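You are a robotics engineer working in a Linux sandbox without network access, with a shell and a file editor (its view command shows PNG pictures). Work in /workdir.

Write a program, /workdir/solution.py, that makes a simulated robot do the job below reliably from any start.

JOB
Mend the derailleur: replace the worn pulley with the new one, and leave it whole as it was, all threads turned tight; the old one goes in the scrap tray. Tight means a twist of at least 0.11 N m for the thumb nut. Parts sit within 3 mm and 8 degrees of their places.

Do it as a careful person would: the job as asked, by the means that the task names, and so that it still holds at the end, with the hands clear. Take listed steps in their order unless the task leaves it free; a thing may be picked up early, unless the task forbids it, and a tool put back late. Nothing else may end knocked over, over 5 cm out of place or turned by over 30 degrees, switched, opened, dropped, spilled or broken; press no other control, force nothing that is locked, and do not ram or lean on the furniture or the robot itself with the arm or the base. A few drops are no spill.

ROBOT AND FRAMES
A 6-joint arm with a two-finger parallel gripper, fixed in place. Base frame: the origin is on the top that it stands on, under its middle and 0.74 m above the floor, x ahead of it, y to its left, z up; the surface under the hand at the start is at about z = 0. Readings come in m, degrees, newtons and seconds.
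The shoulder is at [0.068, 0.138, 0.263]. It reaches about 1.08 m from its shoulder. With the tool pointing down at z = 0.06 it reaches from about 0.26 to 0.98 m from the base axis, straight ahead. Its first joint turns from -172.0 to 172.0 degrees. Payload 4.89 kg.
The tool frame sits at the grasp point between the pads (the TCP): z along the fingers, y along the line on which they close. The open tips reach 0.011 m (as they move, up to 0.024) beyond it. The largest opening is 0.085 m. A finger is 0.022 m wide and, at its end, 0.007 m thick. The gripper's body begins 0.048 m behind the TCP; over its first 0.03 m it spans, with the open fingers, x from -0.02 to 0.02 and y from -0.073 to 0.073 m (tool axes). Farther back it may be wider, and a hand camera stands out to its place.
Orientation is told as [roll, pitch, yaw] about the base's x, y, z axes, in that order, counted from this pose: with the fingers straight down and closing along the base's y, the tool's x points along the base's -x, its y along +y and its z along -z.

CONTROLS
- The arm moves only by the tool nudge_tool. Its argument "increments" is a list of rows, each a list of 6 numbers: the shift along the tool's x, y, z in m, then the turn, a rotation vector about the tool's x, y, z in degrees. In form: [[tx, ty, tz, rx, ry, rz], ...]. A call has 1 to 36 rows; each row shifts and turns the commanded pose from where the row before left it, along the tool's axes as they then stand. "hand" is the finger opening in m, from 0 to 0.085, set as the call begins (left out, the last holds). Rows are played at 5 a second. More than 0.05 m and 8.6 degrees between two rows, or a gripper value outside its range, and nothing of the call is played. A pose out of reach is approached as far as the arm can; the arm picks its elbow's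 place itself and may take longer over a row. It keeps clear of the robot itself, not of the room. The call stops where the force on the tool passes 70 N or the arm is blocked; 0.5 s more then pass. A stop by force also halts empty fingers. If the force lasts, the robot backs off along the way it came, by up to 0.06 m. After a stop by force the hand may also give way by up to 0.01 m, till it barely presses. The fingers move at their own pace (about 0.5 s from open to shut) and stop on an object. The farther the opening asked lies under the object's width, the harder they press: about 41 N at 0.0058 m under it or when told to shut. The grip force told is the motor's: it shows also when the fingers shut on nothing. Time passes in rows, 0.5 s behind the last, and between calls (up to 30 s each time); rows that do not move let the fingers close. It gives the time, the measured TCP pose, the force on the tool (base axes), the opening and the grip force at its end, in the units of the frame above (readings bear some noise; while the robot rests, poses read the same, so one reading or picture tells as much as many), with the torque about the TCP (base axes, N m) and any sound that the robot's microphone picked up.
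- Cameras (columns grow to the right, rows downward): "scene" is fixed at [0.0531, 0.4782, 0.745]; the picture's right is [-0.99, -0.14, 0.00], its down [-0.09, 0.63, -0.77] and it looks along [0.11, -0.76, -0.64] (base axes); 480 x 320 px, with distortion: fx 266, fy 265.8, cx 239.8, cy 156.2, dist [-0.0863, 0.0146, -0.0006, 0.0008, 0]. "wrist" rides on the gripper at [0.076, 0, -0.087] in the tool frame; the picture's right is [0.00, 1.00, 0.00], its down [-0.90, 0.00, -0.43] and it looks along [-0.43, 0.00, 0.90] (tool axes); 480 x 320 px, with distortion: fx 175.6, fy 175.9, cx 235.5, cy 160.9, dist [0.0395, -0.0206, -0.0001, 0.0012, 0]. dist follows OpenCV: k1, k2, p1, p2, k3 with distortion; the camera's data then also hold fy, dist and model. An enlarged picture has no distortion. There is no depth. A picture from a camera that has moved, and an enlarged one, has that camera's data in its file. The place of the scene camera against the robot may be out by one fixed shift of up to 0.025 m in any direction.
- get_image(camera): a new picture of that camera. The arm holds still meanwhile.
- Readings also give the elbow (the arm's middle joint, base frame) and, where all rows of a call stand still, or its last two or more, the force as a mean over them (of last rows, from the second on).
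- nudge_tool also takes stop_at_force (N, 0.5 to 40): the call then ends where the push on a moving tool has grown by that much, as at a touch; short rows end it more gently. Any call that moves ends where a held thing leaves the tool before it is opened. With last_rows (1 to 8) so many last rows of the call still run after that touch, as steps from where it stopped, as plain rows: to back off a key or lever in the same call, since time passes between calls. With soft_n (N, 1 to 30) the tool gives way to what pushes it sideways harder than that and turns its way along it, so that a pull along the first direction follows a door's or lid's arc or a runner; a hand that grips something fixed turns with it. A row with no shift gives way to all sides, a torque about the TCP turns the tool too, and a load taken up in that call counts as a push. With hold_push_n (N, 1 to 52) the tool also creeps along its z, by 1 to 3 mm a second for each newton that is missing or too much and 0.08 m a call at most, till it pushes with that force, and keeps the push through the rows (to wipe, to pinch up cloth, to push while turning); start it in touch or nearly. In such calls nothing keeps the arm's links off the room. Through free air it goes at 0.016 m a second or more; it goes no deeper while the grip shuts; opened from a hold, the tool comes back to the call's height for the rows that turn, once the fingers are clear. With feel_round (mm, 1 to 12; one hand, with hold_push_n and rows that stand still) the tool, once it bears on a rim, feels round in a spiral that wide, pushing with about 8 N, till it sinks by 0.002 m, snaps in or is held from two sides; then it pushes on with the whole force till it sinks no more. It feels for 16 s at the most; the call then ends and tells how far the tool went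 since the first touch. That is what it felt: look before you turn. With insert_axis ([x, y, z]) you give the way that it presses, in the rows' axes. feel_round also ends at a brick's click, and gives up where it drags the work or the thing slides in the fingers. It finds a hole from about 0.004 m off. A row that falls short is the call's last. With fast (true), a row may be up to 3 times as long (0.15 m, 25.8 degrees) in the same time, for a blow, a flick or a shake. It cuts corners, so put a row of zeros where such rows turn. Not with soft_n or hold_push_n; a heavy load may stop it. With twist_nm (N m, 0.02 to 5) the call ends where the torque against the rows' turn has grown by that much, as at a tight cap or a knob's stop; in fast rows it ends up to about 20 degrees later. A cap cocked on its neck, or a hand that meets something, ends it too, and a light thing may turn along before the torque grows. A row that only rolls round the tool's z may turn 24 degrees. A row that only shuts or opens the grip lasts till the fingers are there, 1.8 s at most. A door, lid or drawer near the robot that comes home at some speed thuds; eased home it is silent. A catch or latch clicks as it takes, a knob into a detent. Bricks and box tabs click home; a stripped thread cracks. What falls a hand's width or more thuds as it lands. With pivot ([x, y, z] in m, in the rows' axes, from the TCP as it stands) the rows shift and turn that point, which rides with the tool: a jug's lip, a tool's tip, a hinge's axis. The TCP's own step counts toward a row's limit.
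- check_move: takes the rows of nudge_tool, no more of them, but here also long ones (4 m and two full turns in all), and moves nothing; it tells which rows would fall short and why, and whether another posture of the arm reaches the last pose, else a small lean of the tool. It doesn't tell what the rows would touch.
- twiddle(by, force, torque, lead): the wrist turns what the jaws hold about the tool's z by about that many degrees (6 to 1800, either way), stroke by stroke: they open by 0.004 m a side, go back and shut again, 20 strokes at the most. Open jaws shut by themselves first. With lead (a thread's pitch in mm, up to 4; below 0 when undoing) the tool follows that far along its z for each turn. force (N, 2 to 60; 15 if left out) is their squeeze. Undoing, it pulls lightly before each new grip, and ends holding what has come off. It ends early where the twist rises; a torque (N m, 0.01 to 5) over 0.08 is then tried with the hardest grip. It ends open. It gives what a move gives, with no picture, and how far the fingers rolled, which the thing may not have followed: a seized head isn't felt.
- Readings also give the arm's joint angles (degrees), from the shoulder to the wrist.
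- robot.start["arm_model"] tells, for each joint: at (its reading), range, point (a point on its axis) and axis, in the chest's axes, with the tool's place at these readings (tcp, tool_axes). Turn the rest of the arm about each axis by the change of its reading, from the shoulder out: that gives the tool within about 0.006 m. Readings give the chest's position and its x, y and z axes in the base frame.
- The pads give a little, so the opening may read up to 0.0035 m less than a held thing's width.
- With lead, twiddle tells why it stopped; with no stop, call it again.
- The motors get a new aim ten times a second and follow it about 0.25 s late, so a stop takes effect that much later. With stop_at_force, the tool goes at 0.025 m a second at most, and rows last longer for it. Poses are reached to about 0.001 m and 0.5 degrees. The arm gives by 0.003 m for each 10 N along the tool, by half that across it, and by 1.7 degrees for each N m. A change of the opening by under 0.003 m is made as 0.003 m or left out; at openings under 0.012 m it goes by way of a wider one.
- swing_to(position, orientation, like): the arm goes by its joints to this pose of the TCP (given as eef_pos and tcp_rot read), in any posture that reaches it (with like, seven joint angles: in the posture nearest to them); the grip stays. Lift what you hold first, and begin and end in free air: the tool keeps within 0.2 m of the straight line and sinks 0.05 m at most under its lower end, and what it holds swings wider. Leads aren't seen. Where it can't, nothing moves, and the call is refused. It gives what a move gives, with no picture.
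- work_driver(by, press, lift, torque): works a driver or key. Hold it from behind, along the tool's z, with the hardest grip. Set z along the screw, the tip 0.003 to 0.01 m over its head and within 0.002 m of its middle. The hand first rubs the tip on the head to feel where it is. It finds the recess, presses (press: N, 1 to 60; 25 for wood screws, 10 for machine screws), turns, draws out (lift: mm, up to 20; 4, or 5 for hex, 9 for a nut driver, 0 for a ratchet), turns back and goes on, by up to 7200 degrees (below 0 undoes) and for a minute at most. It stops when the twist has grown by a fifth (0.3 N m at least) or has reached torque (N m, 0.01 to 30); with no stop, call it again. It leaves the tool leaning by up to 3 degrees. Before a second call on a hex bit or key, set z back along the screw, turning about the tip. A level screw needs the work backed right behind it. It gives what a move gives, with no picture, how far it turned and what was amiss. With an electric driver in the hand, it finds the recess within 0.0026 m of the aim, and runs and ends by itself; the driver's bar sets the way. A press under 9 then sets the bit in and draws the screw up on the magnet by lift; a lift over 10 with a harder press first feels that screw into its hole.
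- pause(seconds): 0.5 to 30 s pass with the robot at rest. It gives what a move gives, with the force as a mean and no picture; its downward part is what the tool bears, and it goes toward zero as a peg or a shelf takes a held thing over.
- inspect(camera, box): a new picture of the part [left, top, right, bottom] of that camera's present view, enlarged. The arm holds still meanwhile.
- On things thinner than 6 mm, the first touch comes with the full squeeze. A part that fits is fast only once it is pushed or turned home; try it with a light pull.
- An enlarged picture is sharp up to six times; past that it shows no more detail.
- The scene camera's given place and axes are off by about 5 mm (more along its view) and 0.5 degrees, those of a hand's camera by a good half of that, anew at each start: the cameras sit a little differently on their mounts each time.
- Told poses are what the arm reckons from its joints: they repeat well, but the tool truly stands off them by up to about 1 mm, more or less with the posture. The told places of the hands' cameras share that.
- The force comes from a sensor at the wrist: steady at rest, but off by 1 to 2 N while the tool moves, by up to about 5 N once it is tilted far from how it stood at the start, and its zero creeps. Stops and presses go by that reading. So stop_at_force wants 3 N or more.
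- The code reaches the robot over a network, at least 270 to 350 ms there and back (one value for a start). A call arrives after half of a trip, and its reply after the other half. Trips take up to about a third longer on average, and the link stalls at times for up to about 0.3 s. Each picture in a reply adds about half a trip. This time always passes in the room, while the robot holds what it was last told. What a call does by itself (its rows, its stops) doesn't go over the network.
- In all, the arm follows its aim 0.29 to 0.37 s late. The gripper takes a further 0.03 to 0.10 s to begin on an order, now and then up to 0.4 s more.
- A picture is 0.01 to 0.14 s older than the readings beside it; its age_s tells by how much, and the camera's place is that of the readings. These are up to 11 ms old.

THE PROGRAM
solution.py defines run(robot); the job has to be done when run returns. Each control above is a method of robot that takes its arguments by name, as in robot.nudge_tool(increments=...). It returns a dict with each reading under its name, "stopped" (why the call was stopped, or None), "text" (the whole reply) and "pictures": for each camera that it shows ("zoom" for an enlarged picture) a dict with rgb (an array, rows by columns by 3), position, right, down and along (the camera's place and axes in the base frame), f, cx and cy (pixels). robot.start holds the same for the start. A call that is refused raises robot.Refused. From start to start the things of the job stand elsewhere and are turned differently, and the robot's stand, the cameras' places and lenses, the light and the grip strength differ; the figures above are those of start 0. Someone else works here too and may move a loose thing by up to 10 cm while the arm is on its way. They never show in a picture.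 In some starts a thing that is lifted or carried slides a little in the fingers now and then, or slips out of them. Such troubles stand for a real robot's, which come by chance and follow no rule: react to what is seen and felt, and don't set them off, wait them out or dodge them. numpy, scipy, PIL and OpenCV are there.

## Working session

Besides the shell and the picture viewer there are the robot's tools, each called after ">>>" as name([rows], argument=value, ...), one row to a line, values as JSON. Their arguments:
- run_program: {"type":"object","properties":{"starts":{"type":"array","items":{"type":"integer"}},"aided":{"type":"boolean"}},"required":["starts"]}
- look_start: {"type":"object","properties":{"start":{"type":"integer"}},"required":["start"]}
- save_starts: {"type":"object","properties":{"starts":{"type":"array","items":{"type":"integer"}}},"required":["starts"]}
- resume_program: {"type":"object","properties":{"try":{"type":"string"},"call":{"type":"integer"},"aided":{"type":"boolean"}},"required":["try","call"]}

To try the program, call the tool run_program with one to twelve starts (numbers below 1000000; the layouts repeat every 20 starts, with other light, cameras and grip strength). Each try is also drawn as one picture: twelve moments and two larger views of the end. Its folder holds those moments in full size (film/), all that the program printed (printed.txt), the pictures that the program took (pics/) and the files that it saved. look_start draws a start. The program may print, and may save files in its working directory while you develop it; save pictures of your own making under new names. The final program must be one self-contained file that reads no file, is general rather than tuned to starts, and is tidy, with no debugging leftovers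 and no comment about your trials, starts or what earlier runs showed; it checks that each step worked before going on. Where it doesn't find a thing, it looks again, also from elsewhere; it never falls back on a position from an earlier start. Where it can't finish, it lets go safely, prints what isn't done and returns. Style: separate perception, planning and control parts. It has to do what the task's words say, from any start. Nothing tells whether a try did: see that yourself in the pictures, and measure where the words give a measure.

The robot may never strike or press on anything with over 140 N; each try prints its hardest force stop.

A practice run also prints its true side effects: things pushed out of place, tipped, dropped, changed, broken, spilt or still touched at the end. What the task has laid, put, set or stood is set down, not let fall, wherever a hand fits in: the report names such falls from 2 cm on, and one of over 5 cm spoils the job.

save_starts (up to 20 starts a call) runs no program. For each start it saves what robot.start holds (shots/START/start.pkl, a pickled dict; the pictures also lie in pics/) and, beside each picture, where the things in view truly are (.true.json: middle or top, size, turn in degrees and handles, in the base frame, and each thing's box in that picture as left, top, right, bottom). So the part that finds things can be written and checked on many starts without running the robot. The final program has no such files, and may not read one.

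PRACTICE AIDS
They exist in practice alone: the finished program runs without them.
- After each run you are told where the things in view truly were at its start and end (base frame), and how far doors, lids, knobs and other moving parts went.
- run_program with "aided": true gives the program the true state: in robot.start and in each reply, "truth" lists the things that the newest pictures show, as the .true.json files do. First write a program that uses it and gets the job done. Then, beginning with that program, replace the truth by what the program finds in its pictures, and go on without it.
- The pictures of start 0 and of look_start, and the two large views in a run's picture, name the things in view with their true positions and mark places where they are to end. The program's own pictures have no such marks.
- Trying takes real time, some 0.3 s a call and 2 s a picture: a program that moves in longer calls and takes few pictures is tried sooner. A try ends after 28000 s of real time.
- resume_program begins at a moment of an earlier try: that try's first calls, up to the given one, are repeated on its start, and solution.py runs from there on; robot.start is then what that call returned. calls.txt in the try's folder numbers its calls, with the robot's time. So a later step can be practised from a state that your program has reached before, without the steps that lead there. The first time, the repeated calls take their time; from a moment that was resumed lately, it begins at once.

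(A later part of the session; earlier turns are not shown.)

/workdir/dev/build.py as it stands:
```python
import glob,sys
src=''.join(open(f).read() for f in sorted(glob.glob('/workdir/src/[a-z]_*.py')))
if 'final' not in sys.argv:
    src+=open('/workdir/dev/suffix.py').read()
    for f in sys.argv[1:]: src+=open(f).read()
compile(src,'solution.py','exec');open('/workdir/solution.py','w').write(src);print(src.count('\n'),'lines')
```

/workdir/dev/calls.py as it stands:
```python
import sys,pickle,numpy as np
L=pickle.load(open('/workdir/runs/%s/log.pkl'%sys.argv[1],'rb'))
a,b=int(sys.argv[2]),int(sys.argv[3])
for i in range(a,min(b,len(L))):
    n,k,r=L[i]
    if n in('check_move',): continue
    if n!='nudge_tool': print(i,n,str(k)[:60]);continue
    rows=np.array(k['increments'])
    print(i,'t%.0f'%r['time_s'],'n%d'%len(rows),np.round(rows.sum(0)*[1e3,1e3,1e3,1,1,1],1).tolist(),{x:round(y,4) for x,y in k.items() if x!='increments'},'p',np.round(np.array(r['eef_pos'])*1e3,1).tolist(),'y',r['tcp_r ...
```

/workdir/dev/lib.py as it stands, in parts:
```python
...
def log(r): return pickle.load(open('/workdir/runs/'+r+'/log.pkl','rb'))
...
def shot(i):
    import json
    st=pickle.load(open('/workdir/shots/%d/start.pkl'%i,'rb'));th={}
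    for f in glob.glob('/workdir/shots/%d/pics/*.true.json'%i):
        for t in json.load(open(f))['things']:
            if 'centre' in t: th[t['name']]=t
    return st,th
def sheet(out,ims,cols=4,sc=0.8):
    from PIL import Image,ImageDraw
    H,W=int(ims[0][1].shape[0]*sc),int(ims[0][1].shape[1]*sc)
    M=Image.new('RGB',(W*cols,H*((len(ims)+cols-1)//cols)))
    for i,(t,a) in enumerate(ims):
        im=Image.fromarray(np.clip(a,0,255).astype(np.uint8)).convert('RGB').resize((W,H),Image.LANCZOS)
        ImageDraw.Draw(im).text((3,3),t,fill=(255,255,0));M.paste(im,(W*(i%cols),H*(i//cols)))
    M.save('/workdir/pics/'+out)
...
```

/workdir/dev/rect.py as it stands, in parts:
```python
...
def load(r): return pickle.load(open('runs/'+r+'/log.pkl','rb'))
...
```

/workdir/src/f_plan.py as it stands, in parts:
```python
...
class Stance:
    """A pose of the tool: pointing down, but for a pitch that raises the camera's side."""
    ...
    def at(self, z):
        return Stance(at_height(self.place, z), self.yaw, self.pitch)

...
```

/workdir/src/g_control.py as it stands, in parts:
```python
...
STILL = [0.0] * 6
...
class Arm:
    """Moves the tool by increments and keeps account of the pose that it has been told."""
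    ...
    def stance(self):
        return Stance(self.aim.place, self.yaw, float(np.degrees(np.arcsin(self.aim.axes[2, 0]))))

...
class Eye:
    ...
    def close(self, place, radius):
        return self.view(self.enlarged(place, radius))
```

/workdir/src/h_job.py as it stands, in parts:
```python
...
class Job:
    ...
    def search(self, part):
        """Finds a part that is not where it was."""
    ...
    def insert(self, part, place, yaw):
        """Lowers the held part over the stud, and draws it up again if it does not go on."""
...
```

```bash
cd /workdir && python - <<'E'
import pickle,numpy as np
for r in ('014_start204','014_start213','013_start200','014_start211','014_start212'):
    L=pickle.load(open('/workdir/runs/%s/log.pkl'%r,'rb'))
    st=L[0][2]
    print(r,st['chest position'],st['joint angles'],st['eef_pos'])
    if r=='014_start204': print(st['arm_model']); print(st['text'][:900])
    else: print([j['point'] for j in st['arm_model']['joints']][:2] if 'joints' in st['arm_model'] else '')
E
python dev/calls.py 014_start207 270 304 | cut -c1-190
```

```text
014_start204 [0.0001, -0.0001, 0.263] [-81.5, -14.5, 0.0, 116.2, 101.7, 90.0, -81.5] [0.2483, -0.3539, 0.3531]
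{'at': [-81.54, -14.47, 0.0, 116.18, 101.72, 90.0, -81.53], 'range': [[-170.0, 170.0], [-95.0, 112.0], [0.0, 0.0], [2.0, 164.0], [-66.0, 273.0], [-170.0, 170.0], [-175.0, 175.0]], 'point': [[0.06, 0.0, 0.0], [0.1965, 0.0203, 0.0], [0.1965, 0.0203, 0.0], [0.0513, 0.106, 0.4116], [0.1078, -0.2736, 0.332], [0.2334, -0.2549, 0.332], [0.2481, -0.3539, 0.232]], 'axis': [[0.0, 0.0, 1.0], [0.9891, 0.1471, 0.0], [0.0, 0.0, 0.0], [0.9891, 0.1471, 0.0], [-0.9891, -0.1471, 0.0], [-0.1471, 0.9891, -0.0002], [0.0001, -0.0002, -1.0]], 'slides': [False, False, False, False, False, False, False], 'tcp': [0.2481, -0.3539, 0.09], 'tool_axes': [[-1.0, 0.0001, -0.0001], [0.0001, 1.0, -0.0002], [0.0001, -0.0002, -1.0]]}
time_s: 0.0
eef_pos: [0.2483, -0.3539, 0.3531]
tcp_rot: [0.0, 0.0, 0.0]
wrist_force: [-0.2, 0.1, -0.1]
wrist_torque: [-0.02, -0.03, 0.01]
width: 0.0853
gripper_force: 0.0
joint angles: [-81.5, -14.5, 0.0, 116.2, 101.7, 90.0, -81.5]
elbow: [0.0511, 0.1059, 0.675]
chest position: [0.0001, -0.0001, 0.263]
chest axes: [[1.0, 0.0, 0.0], [0.0, 1.0, 0.0], [0.0, 0.0, 1.0]]
014_start213 [0.0002, -0.0, 0.263] [-108.0, 18.5, 0.0, 87.6, 106.1, 90.0, -108.0] [-0.002, -0.623, 0.3156]

013_start200 [0.0001, 0.0001, 0.2632] [14.7, 11.6, 0.0, 92.9, 104.4, 90.0, 14.7] [0.5721, 0.2727, 0.3394]

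014_start211 [0.0, -0.0001, 0.2629] [-38.1, 3.7, 0.0, 99.2, 102.9, 90.0, -38.1] [0.5437, -0.209, 0.3576]

014_start212 [0.0001, -0.0001, 0.263] [15.9, -2.2, 0.0, 118.3, 116.2, 90.0, 15.8] [0.4428, 0.2479, 0.273]

272 t495 n17 [127.9, -96.3, -26.9, 0.0, 0.0, -122.1] {} p [470.1, -455.2, 85.5] y -45.1 F [0.0, -0.3, 0.0] T [0.02, 0.01, 0.0] w 0.0483 g 34.9  
273 inspect {'camera': 'wrist', 'box': [165, 149, 299, 238]}
274 t497 n2 [-0.8, 0.1, 4.7, 0.0, 0.0, 0.0] {} p [471.2, -455.6, 80.3] y -45.1 F [-0.6, -0.3, 0.1] T [0.03, -0.08, 0.01] w 0.0483 g 35.3  
275 t500 n14 [0.0, 0.0, 26.8, 0.0, 0.0, 0.0] {'stop_at_force': 6} p [470.9, -455.7, 64.3] y -45.1 F [-1.0, -0.1, 0.7] T [0.08, -0.02, 0.0] w 0.0483 g 35.9 stopped in row 12: the force on the
276 t501 n1 [0.1, 0.0, 0.0, 0.0, 0.0, 0.0] {} p [471.1, -455.8, 64.5] y -45.1 F [-0.7, -0.4, 0.4] T [0.07, -0.06, 0.0] w 0.0483 g 35.7  
277 t503 n6 [0.0, 0.0, 10.3, 0.0, 0.0, 0.0] {'stop_at_force': 6} p [470.9, -455.7, 64.4] y -45.1 F [-0.8, -0.1, 0.6] T [0.06, -0.03, 0.01] w 0.0483 g 35.5 stopped in row 4: the force on the 
278 inspect {'camera': 'wrist', 'box': [165, 148, 299, 237]}
279 t506 n8 [0.0, 0.0, -21.5, 0.0, 0.0, 0.0] {'stop_at_force': 15} p [471.1, -455.7, 86.1] y -45.1 F [0.0, 0.1, -0.7] T [0.0, 0.01, -0.01] w 0.0483 g 35.2  
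280 inspect {'camera': 'wrist', 'box': [165, 148, 299, 237]}
281 t508 n3 [-0.1, -0.5, 5.1, 0.0, 0.0, 0.0] {} p [470.5, -455.8, 81.1] y -45.1 F [-0.2, -0.2, 0.4] T [0.02, -0.03, -0.01] w 0.0483 g 35.5  
282 t511 n14 [0.0, 0.0, 26.8, 0.0, 0.0, 0.0] {'stop_at_force': 6} p [470.9, -455.8, 64.4] y -45.1 F [-0.1, 0.5, 0.5] T [0.06, -0.03, 0.01] w 0.0483 g 35.3 stopped in row 12: the force on the
283 t513 n1 [0.1, 0.1, 0.0, 0.0, 0.0, 0.0] {} p [470.9, -456.0, 64.6] y -45.1 F [-0.2, 0.0, 0.4] T [0.03, -0.04, 0.0] w 0.0483 g 35.1  
284 t514 n6 [0.0, 0.0, 10.5, 0.0, 0.0, 0.0] {'stop_at_force': 6} p [470.9, -455.8, 64.4] y -45.1 F [0.0, 0.4, 0.6] T [0.05, -0.02, 0.01] w 0.0483 g 34.6 stopped in row 4: the force on the to
285 inspect {'camera': 'wrist', 'box': [165, 148, 299, 237]}
286 t517 n8 [0.0, 0.0, -21.4, 0.0, 0.0, 0.0] {'stop_at_force': 15} p [470.8, -455.8, 86.0] y -45.1 F [-0.4, -0.6, -0.4] T [0.07, -0.04, -0.01] w 0.0483 g 35.4  
287 inspect {'camera': 'wrist', 'box': [165, 147, 299, 237]}
288 t519 n2 [-1.0, 1.0, 4.8, 0.0, 0.0, 0.0] {} p [471.9, -456.1, 81.4] y -45.1 F [-0.3, -0.3, -0.1] T [0.04, -0.02, 0.02] w 0.0483 g 35.1  
289 t521 n1 [0.0, 0.4, 0.0, 0.0, 0.0, 0.0] {} p [472.6, -455.6, 81.2] y -45.1 F [-0.2, -0.3, 0.0] T [0.04, -0.02, 0.01] w 0.0483 g 34.8  
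290 t522 n1 [0.1, -0.3, 0.0, 0.0, 0.0, 0.0] {} p [471.9, -455.9, 81.4] y -45.1 F [-0.1, -0.3, 0.5] T [0.05, 0.0, 0.01] w 0.0483 g 35.8  
291 t525 n14 [0.0, 0.0, 26.8, 0.0, 0.0, 0.0] {'stop_at_force': 6} p [471.8, -456.1, 65.2] y -45.1 F [-1.6, -0.2, 1.0] T [0.01, -0.07, 0.01] w 0.0483 g 34.9 stopped in row 11: the force on th
292 t526 n1 [0.2, -0.2, 0.0, 0.0, 0.0, 0.0] {} p [472.1, -456.1, 65.4] y -45.1 F [-0.8, 0.0, 0.7] T [0.03, -0.07, 0.01] w 0.0483 g 35.5  
293 t528 n6 [0.0, 0.0, 11.0, 0.0, 0.0, 0.0] {'stop_at_force': 6} p [471.6, -456.2, 65.0] y -45.1 F [-1.4, 0.0, 0.9] T [-0.01, -0.06, 0.01] w 0.0483 g 35.5 stopped in row 3: the force on the 
294 inspect {'camera': 'wrist', 'box': [165, 147, 299, 237]}
295 t531 n7 [0.0, 0.0, -20.9, 0.0, 0.0, 0.0] {'stop_at_force': 15} p [471.8, -455.8, 86.2] y -45.1 F [0.1, -0.6, -0.2] T [0.08, 0.01, -0.01] w 0.0483 g 35.3  
296 inspect {'camera': 'wrist', 'box': [165, 147, 299, 237]}
297 t533 n2 [1.4, -1.5, 5.0, 0.0, 0.0, 0.0] {} p [469.9, -456.0, 80.6] y -45.1 F [-0.4, -0.6, 0.2] T [0.08, -0.05, 0.02] w 0.0483 g 34.6  
298 t536 n14 [0.0, 0.0, 26.8, 0.0, 0.0, 0.0] {'stop_at_force': 6} p [470.3, -455.3, 64.1] y -45.1 F [0.7, -0.1, 0.0] T [0.07, 0.03, 0.0] w 0.0483 g 35.1 stopped in row 12: the force on the t
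299 t537 n1 [-0.1, 0.2, 0.0, 0.0, 0.0, 0.0] {} p [470.3, -455.3, 64.4] y -45.1 F [0.3, 0.1, 0.2] T [0.07, 0.03, 0.0] w 0.0483 g 36.2  
300 t539 n5 [0.0, 0.0, 10.0, 0.0, 0.0, 0.0] {'stop_at_force': 6} p [470.4, -455.6, 56.1] y -45.1 F [1.6, 1.9, 3.2] T [0.12, -0.05, 0.0] w 0.0483 g 35.5  
301 inspect {'camera': 'wrist', 'box': [165, 148, 299, 237]}
302 t542 n2 [0.0, 0.0, 0.0, 0.0, 0.0, 0.0] {'hand': 0.0595} p [470.4, -455.6, 56.1] y -45.1 F [-0.1, -0.4, 0.6] T [0.05, -0.01, 0.01] w 0.0592 g 0.0  
303 t543 n2 [0.0, 0.0, -25.1, 0.0, 0.0, 0.0] {} p [470.3, -455.1, 79.8] y -45.1 F [-0.3, -0.5, -0.5] T [0.07, -0.03, -0.01] w 0.0592 g 0.1  
```

View /workdir/runs/014_start204/film.png

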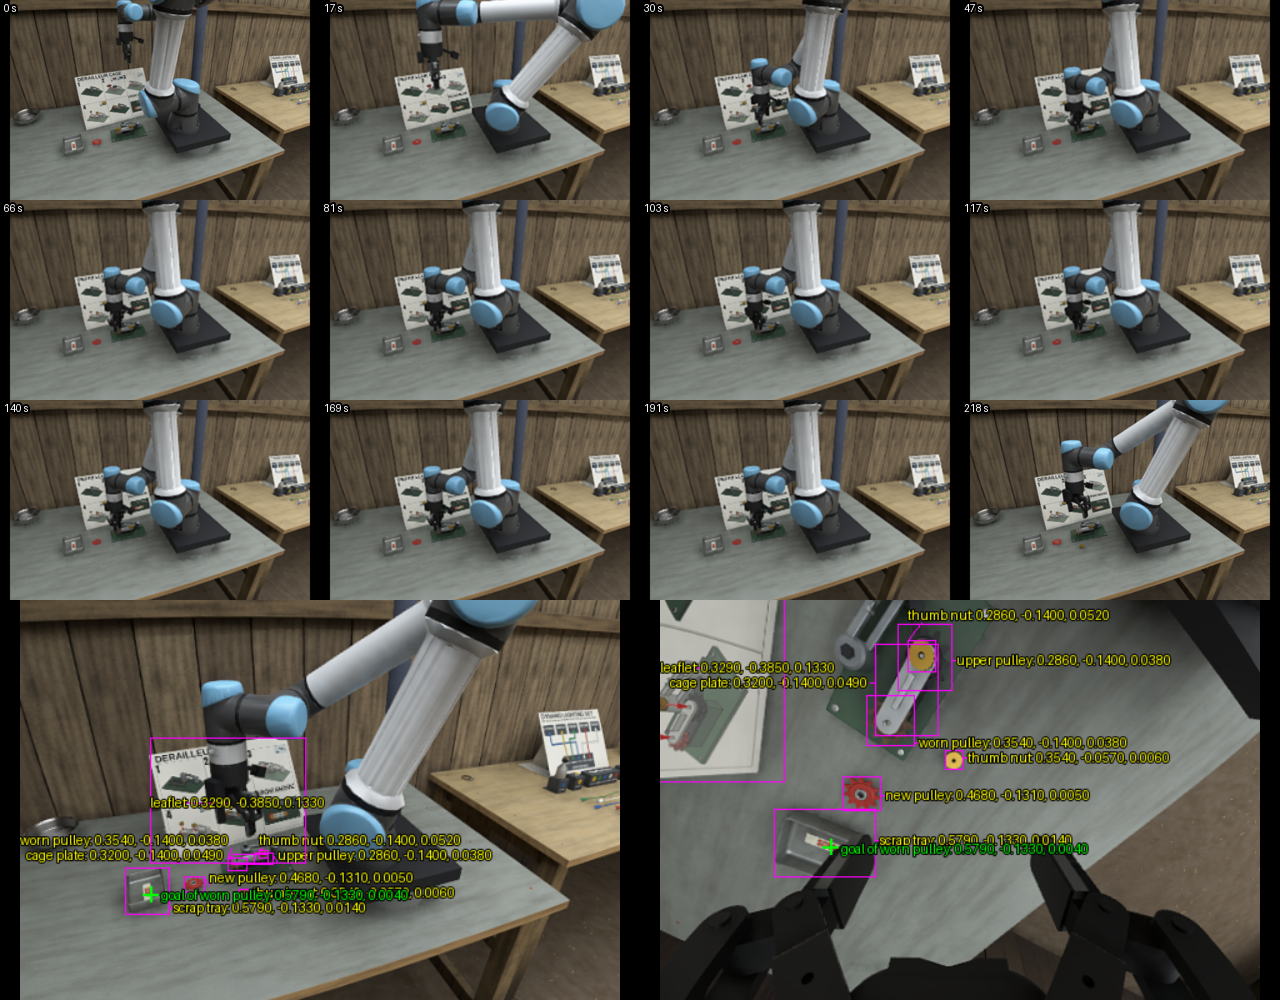

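```bash
cd /workdir && cat > /tmp/probe1.py <<'E'
import re
def _run(robot):
    arm=Arm(robot)
    out=open('probe.txt','w')
    def lowest(x,y,yaw,pitch=0.0):
        zs=np.arange(0.118,0.03,-0.004)
        top=Stance(np.array([x,y,0.2]),yaw,pitch)
        head=[arm.stance.at(0.2),top]
        n=len(arm.rows(head+[top.at(0.122)],0.2,45))
        rows=arm.rows(head+[top.at(0.122)]+[top.at(z) for z in zs],0.2,45)
        r=robot.check_move(increments=rows)
        t=r.get('would fall short')
        if not t: return 'ok'
        k=int(re.search(r'\(row (\d+)',t)[1])-n
        return ('%d'%(zs[k-1]*1e3+4) if k>0 else 'hi')+('' if 'body' in t else '?')+('*' if 'another posture' in t else '')
    print('yaw sweep',file=out)
    print([(yaw,lowest(0.286,-0.14,yaw)) for yaw in range(-200,110,15)],file=out)
    for yaw in (0,-180):
      print('xy sweep',yaw,file=out)
      for y in (-0.06,-0.1,-0.12,-0.14,-0.16,-0.18,-0.22):
        print(y,[lowest(x,y,yaw) for x in (0.24,0.26,0.276,0.286,0.296,0.31,0.33)],file=out)
    print('pitch',[(p,lowest(0.286,-0.14,0,p)) for p in (-12,-8,-5,-3,3,5,8,12)],file=out)
    out.close()
E
python dev/build.py /tmp/probe1.py; sed -n 112,118p runs/014_start204/calls.txt | cut -c1-150
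```

```text
1712 lines
112 204.5 s nudge_tool
113 206.1 s nudge_tool
114 206.4 s inspect
115 206.9 s check_move
116 207.2 s check_move
117 207.5 s check_move
118 207.8 s check_move
```

>>> resume_program(try="014_start204", call=33)

```text
start 204: the program ran to its end; ended at 76 s after 127 calls; force stops 0; side effects: none; picture: runs/015_start204/film.png
truly, at the start (base frame, m): upper pulley middle [0.286, -0.14, 0.038], turned 180.0 degrees; new pulley middle [0.468, -0.131, 0.005], turned 44.0 degrees; cage plate middle [0.32, -0.14, 0.049], turned 180.0 degrees; thumb nut middle [0.354, -0.14, 0.052], turned 180.0 degrees; thumb nut middle [0.286, -0.14, 0.052], turned 180.0 degrees; worn pulley middle [0.354, -0.14, 0.038], turned 180.0 degrees; scrap tray top [0.579, -0.133, 0.004], turned 98.0 degrees; leaflet middle [0.329, -0.385, 0.133], turned -170.0 degrees
truly, at the end (base frame, m): upper pulley middle [0.286, -0.14, 0.038], turned 180.0 degrees; new pulley middle [0.468, -0.131, 0.005], turned 44.0 degrees; cage plate middle [0.32, -0.14, 0.049], turned 180.0 degrees; thumb nut middle [0.354, -0.14, 0.052], turned 180.0 degrees; thumb nut middle [0.286, -0.14, 0.052], turned 180.0 degrees; worn pulley middle [0.354, -0.14, 0.038], turned 180.0 degrees; scrap tray top [0.579, -0.133, 0.004], turned 98.0 degrees; leaflet middle [0.329, -0.385, 0.133], turned -170.0 degrees; scrap tray middle [0.579, -0.133, 0.014], turned 98.0 degrees
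```

```bash
cd /workdir && cat runs/015_start204/probe.txt; python - <<'E'
import sys;sys.path.insert(0,'/workdir/dev')
from lib import *
for i in range(20):
    st,th=shot(i)
    c=th.get('cage plate');
    print(i,st['arm_model']['point'][0],st['chest position'][2], c and (c['centre'],c['yaw']))
E
```

```text
yaw sweep
[(-200, '93'), (-185, '93'), (-170, '93'), (-155, '93'), (-140, '93'), (-125, '93'), (-110, '93'), (-95, '93'), (-80, '93'), (-65, '93'), (-50, '93'), (-35, '93'), (-20, '93'), (-5, '93'), (10, '93'), (25, '93'), (40, '93'), (55, '93'), (70, '93'), (85, '93'), (100, '93')]
xy sweep 0
-0.06 ['hi*', 'hi*', 'hi*', 'hi*', 'hi*', '113', '53']
-0.1 ['hi*', 'hi*', 'hi*', 'hi*', '113', '85', 'ok']
-0.12 ['hi*', 'hi*', 'hi*', '113', '97', '53', 'ok']
-0.14 ['hi*', 'hi*', '113', '93', '61', 'ok', 'ok']
-0.16 ['hi*', '113', '85', '53', 'ok', 'ok', 'ok']
-0.18 ['117', '85', '37', 'ok', 'ok', 'ok', 'ok']
-0.22 ['ok', 'ok', 'ok', 'ok', 'ok', 'ok', 'ok']
xy sweep -180
-0.06 ['hi*', 'hi*', 'hi*', 'hi*', 'hi*', '113', '53']
-0.1 ['hi*', 'hi*', 'hi*', 'hi*', '113', '85', 'ok']
-0.12 ['hi*', 'hi*', 'hi*', '113', '97', '53', 'ok']
-0.14 ['hi*', 'hi*', '113', '93', '61', 'ok', 'ok']
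-0.16 ['hi*', '113', '85', '53', 'ok', 'ok', 'ok']
-0.18 ['117', '85', '37', 'ok', 'ok', 'ok', 'ok']
-0.22 ['ok', 'ok', 'ok', 'ok', 'ok', 'ok', 'ok']
pitch [(-12, 'hi*'), (-8, 'hi*'), (-5, 'hi*'), (-3, '117'), (3, '49'), (5, 'ok'), (8, 'ok'), (12, 'ok')]
0 [0.06, 0.0, 0.0] 0.263 ([0.37, -0.09, 0.049], 180.0)
1 [0.06, 0.0, 0.0] 0.263 ([0.42, -0.09, 0.049], 180.0)
2 [0.06, 0.0, 0.0] 0.2629 ([0.62, -0.19, 0.049], 180.0)
3 [0.06, 0.0, 0.0] 0.2628 ([0.375, -0.502, 0.049], 135.0)
4 [0.06, 0.0, 0.0] 0.263 ([0.32, -0.14, 0.049], 180.0)
5 [0.06, 0.0, 0.0] 0.2631 ([0.42, -0.19, 0.049], 180.0)
6 [0.06, 0.0, 0.0] 0.2631 ([0.37, -0.19, 0.049], 180.0)
7 [0.06, 0.0, 0.0] 0.263 ([0.445, -0.431, 0.049], 135.0)
8 [0.06, 0.0, 0.0] 0.263 ([0.446, -0.431, 0.049], 135.0)
9 [0.06, 0.0, 0.0] 0.2631 ([0.37, -0.09, 0.049], 180.0)
10 [0.06, 0.0, 0.0] 0.2631 ([0.37, -0.14, 0.049], 180.0)
11 [0.06, 0.0, 0.0] 0.263 ([0.32, -0.19, 0.049], 180.0)
12 [0.06, 0.0, 0.0] 0.2631 ([0.19, 0.62, 0.049], -90.0)
13 [0.06, 0.0, 0.0] 0.2629 ([0.163, -0.29, 0.049], 135.0)
14 [0.06, 0.0, 0.0] 0.263 ([0.32, -0.19, 0.049], 180.0)
15 [0.06, 0.0, 0.0] 0.263 ([0.446, -0.431, 0.049], 135.0)
16 [0.06, 0.0, 0.0] 0.2629 ([0.42, -0.19, 0.049], 180.0)
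17 [0.06, 0.0, 0.0] 0.263 ([0.42, -0.14, 0.049], 180.0)
18 [0.06, 0.0, 0.0] 0.2628 ([0.163, -0.29, 0.049], 135.0)
19 [0.06, 0.0, 0.0] 0.2631 ([0.37, -0.09, 0.049], 180.0)
```

```bash
cd /workdir && python - <<'E'
import sys;sys.path.insert(0,'/workdir/dev')
from lib import *
L=log('011_start107');print([e['tag'] for e in L if isinstance(e,dict) and 'tag' in e])
L2=pickle.load(open('/workdir/runs/014_start207/log.pkl','rb'))
ims=[(str(i),L2[i][2]['pictures']['zoom']['rgb']) for i in (273,278,301)]
for e in L:
    if e.get('tag') in('stud_bare','bare','bare_stud','held_worn pulley','over_new pulley','pre_new pulley'): ims.append((e['tag'],e['pic']['rgb']))
sheet('p1.png',ims,3,0.9)
E
```

```text
['survey', 'survey2', 'survey4', 'calib0_0', 'calib0_1', 'calibwide0', 'calib-90_0', 'calib-90_1', 'calibwide-90', 'calib30_0', 'calib30_1', 'calibwide30', 'nut_on_stud', 'nut_lifted', 'held_thumb nut', 'left_thumb nut', 'nut_on_stud', 'nut_lifted', 'held_thumb nut', 'left_thumb nut', 'plate_on', 'stud0', 'stud1', 'plate_grip', 'plate_grip6', 'plate_lifted', 'held_cage plate', 'left_cage plate', 'worn_on', 'worn_wide', 'worn_grip', 'worn_lifted', 'tray_wide', 'tray_above', 'held_worn pulley', 'left_worn pulley', 'bare_stud', 'bare_wide', 'wide_new pulley', 'pre_new pulley', 'grip_new pulley', 'over_new pulley', 'in_new pulley', 'new_on', 'wide_cage plate', 'pre_cage plate', 'grip_cage plate', 'over_cage plate', 'in_cage plate', 'plate_back', 'wide_thumb nut', 'pre_thumb nut', 'grip_thumb nut', 'over_thumb nut', 'in_thumb nut', 'wide_thumb nut', 'pre_thumb nut', 'grip_thumb nut', 'over_thumb nut', 'in_thumb nut', 'end']
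```

View /workdir/pics/p1.png

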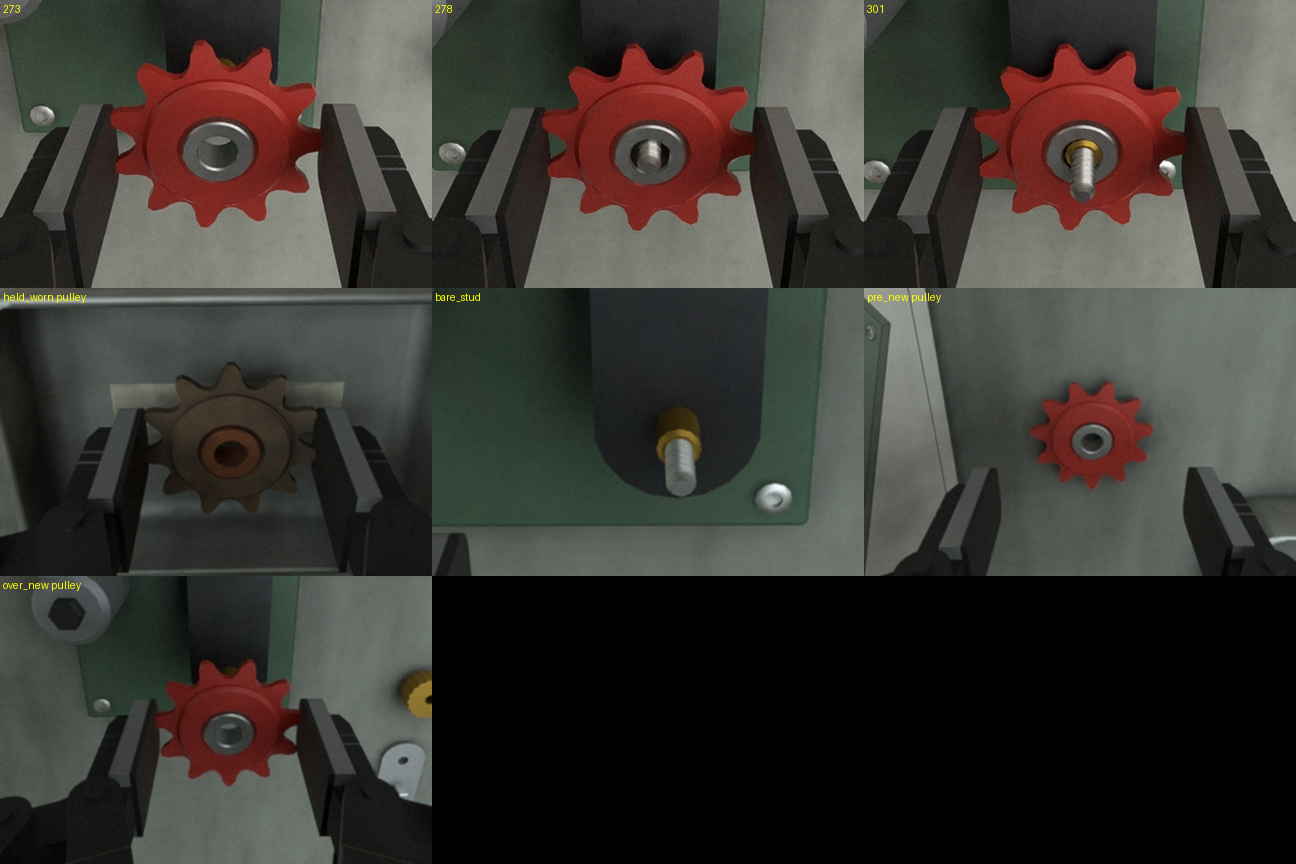

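```bash
cd /workdir && cat > /tmp/probe2.py <<'E'
def _run(robot):
    print(robot.start['eef_pos'],robot.start['time_s'],(robot.start['stopped'] or '')[:30])
    r=robot.nudge_tool(increments=[STILL]*2,hold_push_n=8,feel_round=2)
    print(r['text'][:900])
    r=robot.nudge_tool(increments=[STILL]*2)
    print(r['eef_pos'],r['wrist_force'])
E
python dev/build.py /tmp/probe2.py; python dev/calls.py 014_start208 268 300 | cut -c1-150 | grep stop_at
```

```text
1695 lines
274 t477 n14 [0.0, 0.0, 26.8, 0.0, 0.0, 0.0] {'stop_at_force': 6} p [469.7, -454.8, 64.0] y -45.0 F [-1.1, 0.5, 0.2] T [-0.04, -0.06, 0.04] w 0.0484 g
276 t480 n5 [0.0, 0.0, 9.9, 0.0, 0.0, 0.0] {'stop_at_force': 6} p [469.7, -455.0, 64.4] y -45.0 F [-1.2, 0.5, 0.7] T [-0.07, -0.1, 0.03] w 0.0484 g 31
278 t483 n8 [0.0, 0.0, -22.0, 0.0, 0.0, 0.0] {'stop_at_force': 15} p [469.8, -455.0, 86.4] y -45.0 F [-1.0, 0.3, 0.1] T [-0.04, -0.12, 0.01] w 0.0484 
281 t488 n14 [0.0, 0.0, 26.8, 0.0, 0.0, 0.0] {'stop_at_force': 6} p [469.7, -455.1, 64.0] y -45.0 F [-1.7, 0.5, 0.9] T [-0.06, -0.13, 0.02] w 0.0484 g
283 t491 n5 [0.0, 0.0, 9.6, 0.0, 0.0, 0.0] {'stop_at_force': 6} p [469.7, -455.2, 64.0] y -45.0 F [-1.9, 0.5, 0.9] T [-0.03, -0.19, 0.02] w 0.0484 g 3
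285 t494 n8 [0.0, 0.0, -21.3, 0.0, 0.0, 0.0] {'stop_at_force': 15} p [469.8, -454.8, 85.5] y -45.0 F [-0.4, -0.1, 0.1] T [0.02, -0.03, 0.02] w 0.0484 
291 t503 n14 [0.0, 0.0, 26.8, 0.0, 0.0, 0.0] {'stop_at_force': 6} p [470.0, -454.7, 64.6] y -45.0 F [-1.2, 0.5, 1.3] T [-0.07, -0.08, 0.03] w 0.0484 g
293 t506 n6 [0.0, 0.0, 10.5, 0.0, 0.0, 0.0] {'stop_at_force': 6} p [470.3, -454.4, 64.8] y -45.0 F [-1.4, -0.2, 1.2] T [-0.05, -0.05, 0.03] w 0.0484 g
295 t509 n8 [0.0, 0.0, -21.0, 0.0, 0.0, 0.0] {'stop_at_force': 15} p [470.5, -454.4, 85.7] y -45.0 F [-1.1, 0.5, -0.1] T [-0.07, -0.13, -0.01] w 0.048
```

>>> resume_program(try="014_start207", call=291)

```text
start 207: the program ran to its end; ended at 532 s after 2 calls; force stops 0; side effects: jw lower is still touched; picture: runs/016_start207/film.png
truly, at the start (base frame, m): upper pulley middle [0.422, -0.407, 0.038], turned 135.0 degrees; new pulley middle [0.528, -0.642, 0.005], turned 152.0 degrees; cage plate middle [0.446, -0.431, 0.049], turned 135.0 degrees; thumb nut middle [0.47, -0.455, 0.052], turned 135.0 degrees; thumb nut middle [0.422, -0.407, 0.052], turned 135.0 degrees; worn pulley middle [0.47, -0.455, 0.038], turned 135.0 degrees; scrap tray top [0.672, -0.629, 0.004], turned 135.0 degrees
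truly, at the end (base frame, m): upper pulley middle [0.421, -0.407, 0.038], turned 135.0 degrees; new pulley middle [0.47, -0.455, 0.038], turned -86.0 degrees; cage plate middle [0.56, -0.329, 0.006], turned 135.0 degrees; thumb nut middle [0.536, -0.401, 0.006], turned -175.0 degrees; thumb nut middle [0.487, -0.352, 0.006], turned -174.0 degrees; scrap tray top [0.672, -0.629, 0.004], turned 135.0 degrees; leaflet middle [0.306, -0.64, 0.133], turned 135.0 degrees; scrap tray middle [0.672, -0.629, 0.014], turned 135.0 degrees
[0.4719, -0.4559, 0.0651] 525.0 stopped in row 11: the force o
time_s: 530.2
eef_pos: [0.4711, -0.4551, 0.0561]
tcp_rot: [-0.3, 0.0, -45.1]
wrist_force: [-0.9, -0.1, 1.0]
mean force: [-3.27, 1.25, 6.51]
wrist_torque: [0.05, -0.1, 0.0]
width: 0.0483
gripper_force: 35.3
joint angles: [-60.4, 36.6, 0.0, 104.7, 141.4, 90.3, -15.3]
elbow: [0.1911, -0.2168, 0.604]
joints allow a turn about the tool's z of: [190.0, -160.0]
the tool went since the first touch: [-0.0008, 0.0009, -0.0092]
chest position: [-0.0, 0.0, 0.263]
chest axes: [[1.0, 0.0, 0.0], [0.0, 1.0, 0.0], [0.0, 0.0, 1.0]]
stopped in row 2: it sank and bears again, or is held from two sides; the commanded pose is now the measured one
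[0.4711, -0.4551, 0.0561] [-0.6, -0.2, 0.1]
```

```bash
cd /workdir && grep -n "" runs/014_start205/steps.txt | sed -n '24,40p' | cut -c1-180; python dev/calls.py 014_start205 190 200 | cut -c1-230; grep -A6 "move(new" runs/014_start209/steps.txt | cut -c1-180; python dev/calls.py 014_start207 186 200 | cut -c1-200
```

```text
24:   #130 t224 see_hold() -> True hold [-0.6, -0.3, 20.9] world P[387.2, -191.0, 51.9] y22.4 t0.3 F[1.16, 0.12, 0.22] w0.0217 g36.7
25:  #131 t224 wind_off(second thumb nut) -> True
26:   #192 t371 lift() -> True
27: #193 t373 park(second thumb nut) !! LetGo('it slipped out of the fingers')
28:  #193 t373 set_down(second thumb nut, [387.2, -106.7, 0.0], 36) !! LetGo('it slipped out of the fingers')
29: #197 t377 search(second thumb nut) -> None
30:  #200 t379 sight_part(second thumb nut, , [387.3, -106.2, 0.0]) -> [P[385.5, -115.1, 12.0] y0.0 t0.0]
31:  #202 t381 spot(second thumb nut, P[385.5, -115.1, 12.0] y0.0 t0.0) -> P[385.6, -113.6, 6.0] y3.8 t0.0
32: #203 t381 take(second thumb nut) -> None
33:  #206 t385 spot(second thumb nut, P[385.6, -113.6, 6.0] y3.8 t0.0) -> P[385.5, -113.5, 6.0] y3.8 t0.0
34:  #208 t385 grip(second thumb nut, S[385.5, -113.5, 27.3] y43.8 p0, 0.0346) -> True
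35:   #212 t393 see_hold() -> True hold [-0.3, -0.1, 21.6] world P[385.7, -113.4, 5.8] y4.0 t0.4 F[0.4, -0.36, 0.12] w0.0217 g36.8
36:  #213 t393 lift() -> True
37: #214 t397 park(second thumb nut) -> None
38:  #214 t397 set_down(second thumb nut, [385.8, -101.8, 0.0], 43.8) -> True
39:   #217 t399 see_hold() -> True hold [-0.8, 0.3, 21.8] world P[385.5, -101.6, 41.7] y3.9 t0.1 F[0.3, -0.3, -0.8] w0.0217 g37.2
40:   #222 t407 spot(second thumb nut, P[385.8, -101.4, 5.6] y3.9 t0.1) -> P[385.5, -102.1, 6.0] y3.9 t0.0
190 t368 n6 [0.0, 0.0, 2.8, 0.0, 0.0, 72.0] {'hand': 0.029} p [387.6, -191.0, 77.5] y -36.0 F [0.0, 0.4, 0.0] T [-0.08, -0.01, 0.03] w 0.029 g 0.1  
191 t371 n8 [0.0, 0.0, -3.0, 0.0, 0.0, -72.0] {'hand': 0.0136} p [387.7, -190.5, 80.6] y 36.1 F [-0.1, -0.2, -1.0] T [0.02, -0.03, 0.02] w 0.0217 g 37.1  
192 t373 n4 [0.0, 0.0, -9.2, 0.0, 0.0, 0.0] {'stop_at_force': 9} p [387.5, -190.6, 89.5] y 36.0 F [0.6, 0.2, -1.0] T [-0.04, 0.07, 0.01] w 0.0217 g 37.0  
195 t376 n5 [-49.0, 68.5, 27.0, 0.0, 0.0, 0.0] {} p [386.7, -106.3, 63.1] y 36.0 F [-0.2, 0.1, -0.1] T [-0.04, -0.05, 0.03] w 0.0136 g 0.0 stopped in row 5: the held thing left th 
196 t377 n2 [0.1, 0.0, -16.7, 0.0, 0.0, 0.0] {} p [386.6, -106.4, 80.0] y 36.0 F [-0.2, 0.3, -0.7] T [-0.07, -0.04, 0.01] w 0.0136 g 0.0  
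198 t379 n2 [-28.1, -0.3, -60.3, 0.0, -0.2, 0.0] {'hand': 0.085} p [409.9, -89.5, 140.0] y 36.0 F [0.5, 0.1, -0.3] T [-0.04, 0.07, 0.0] w 0.0851 g 0.0  
199 get_image {'camera': 'wrist'}
#247 t445 move(new pulley, g) -> None
 #247 t445 take(new pulley) -> None
  #250 t450 spot(new pulley, P[423.7, 2.0, 12.0] y0.0 t0.0) -> None
  #251 t450 search(new pulley) -> None
   #254 t453 sight_part(new pulley, , [423.7, 2.0, 0.0]) -> [P[510.2, -12.1, 12.0] y0.0 t0.0]
   #256 t456 spot(new pulley, P[510.2, -12.1, 12.0] y0.0 t0.0) -> P[514.6, -12.1, 5.0] y-10.7 t0.0
  #261 t459 spot(new pulley, P[514.6, -12.1, 5.0] y-10.7 t0.0) -> P[514.3, -12.5, 5.0] y-10.7 t0.0
186 t363 n6 [0.0, 0.0, 2.9, 0.0, 0.0, 72.0] {'hand': 0.029} p [421.4, -407.0, 77.5] y -81.0 F [-0.2, -0.6, -0.2] T [0.07, -0.02, 0.0] w 0.0289 g 0.0  
187 t365 n8 [0.0, 0.0, -3.0, 0.0, 0.0, -72.0] {'hand': 0.0136} p [422.4, -406.8, 78.1] y -8.9 F [4.0, -0.8, -6.9] T [0.04, -0.04, -0.02] w 0.0218 g 35.2  
188 t368 n6 [0.0, 0.0, 2.8, 0.0, 0.0, 72.0] {'hand': 0.029} p [421.6, -407.3, 78.1] y -80.9 F [-0.2, -0.5, 0.1] T [0.08, -0.02, -0.02] w 0.0296 g 0.1  
189 t371 n8 [0.0, 0.0, -3.0, 0.0, 0.0, -72.0] {'hand': 0.0136} p [422.4, -406.7, 78.2] y -9.1 F [4.2, -0.8, -6.6] T [0.08, -0.13, -0.03] w 0.0218 g 35.5  
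190 t374 n6 [0.0, 0.0, 2.9, 0.0, 0.0, 72.0] {'hand': 0.029} p [421.6, -407.1, 78.1] y -81.1 F [0.1, -0.5, -1.0] T [0.04, 0.03, 0.0] w 0.0289 g 0.1  
191 t377 n8 [0.0, 0.0, -3.0, 0.0, 0.0, -72.0] {'hand': 0.0136} p [422.2, -406.8, 78.4] y -8.9 F [3.0, 0.1, -3.0] T [0.01, -0.07, 0.0] w 0.0218 g 35.9  
192 t378 n4 [0.0, 0.0, -9.6, 0.0, 0.0, 0.0] {'stop_at_force': 9} p [422.2, -406.8, 78.5] y -8.9 F [0.0, -0.2, 0.5] T [0.07, -0.06, 0.01] w 0.0218 g 35.1 stopped in row 3: the force on the tool  
193 t379 n1 [0.0, 0.0, 0.0, 0.0, 0.0, 0.0] {'stop_at_force': 9} p [422.2, -406.9, 78.5] y -8.8 F [2.5, 0.9, 0.4] T [0.13, -0.07, 0.02] w 0.0218 g 35.0  
194 t381 n1 [-0.2, 0.2, 0.0, 0.0, 0.0, 0.0] {} p [422.2, -406.9, 78.5] y -8.8 F [2.4, 0.7, 0.5] T [0.15, -0.07, 0.01] w 0.0218 g 34.9  
195 t382 n4 [0.0, 0.0, -9.6, 0.0, 0.0, 0.0] {'stop_at_force': 9} p [422.2, -406.9, 78.5] y -8.9 F [0.0, -0.3, 0.5] T [0.13, -0.03, 0.01] w 0.0218 g 35.4 stopped in row 3: the force on the tool  
196 t383 n1 [0.0, 0.0, 0.0, 0.0, 0.0, 0.0] {'stop_at_force': 9} p [422.2, -406.9, 78.5] y -8.9 F [-0.3, -0.8, 0.5] T [0.11, -0.04, 0.01] w 0.0218 g 34.8  
197 t384 n1 [0.1, -0.1, 0.0, 0.0, 0.0, 0.0] {} p [422.2, -406.9, 78.5] y -8.9 F [2.6, 0.5, 0.8] T [0.18, -0.04, 0.0] w 0.0218 g 35.6  
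198 t387 n6 [0.1, -0.1, 2.8, 0.0, 0.0, 72.0] {'hand': 0.029} p [421.4, -407.3, 75.5] y -81.0 F [0.0, -0.4, 0.4] T [0.07, 0.01, 0.0] w 0.0296 g 0.1  
199 t390 n8 [0.0, 0.0, -3.0, 0.0, 0.0, -72.0] {'hand': 0.0136} p [422.3, -407.0, 78.6] y -9.2 F [2.6, 0.2, -1.8] T [0.02, -0.14, -0.01] w 0.0218 g 35.6  
```

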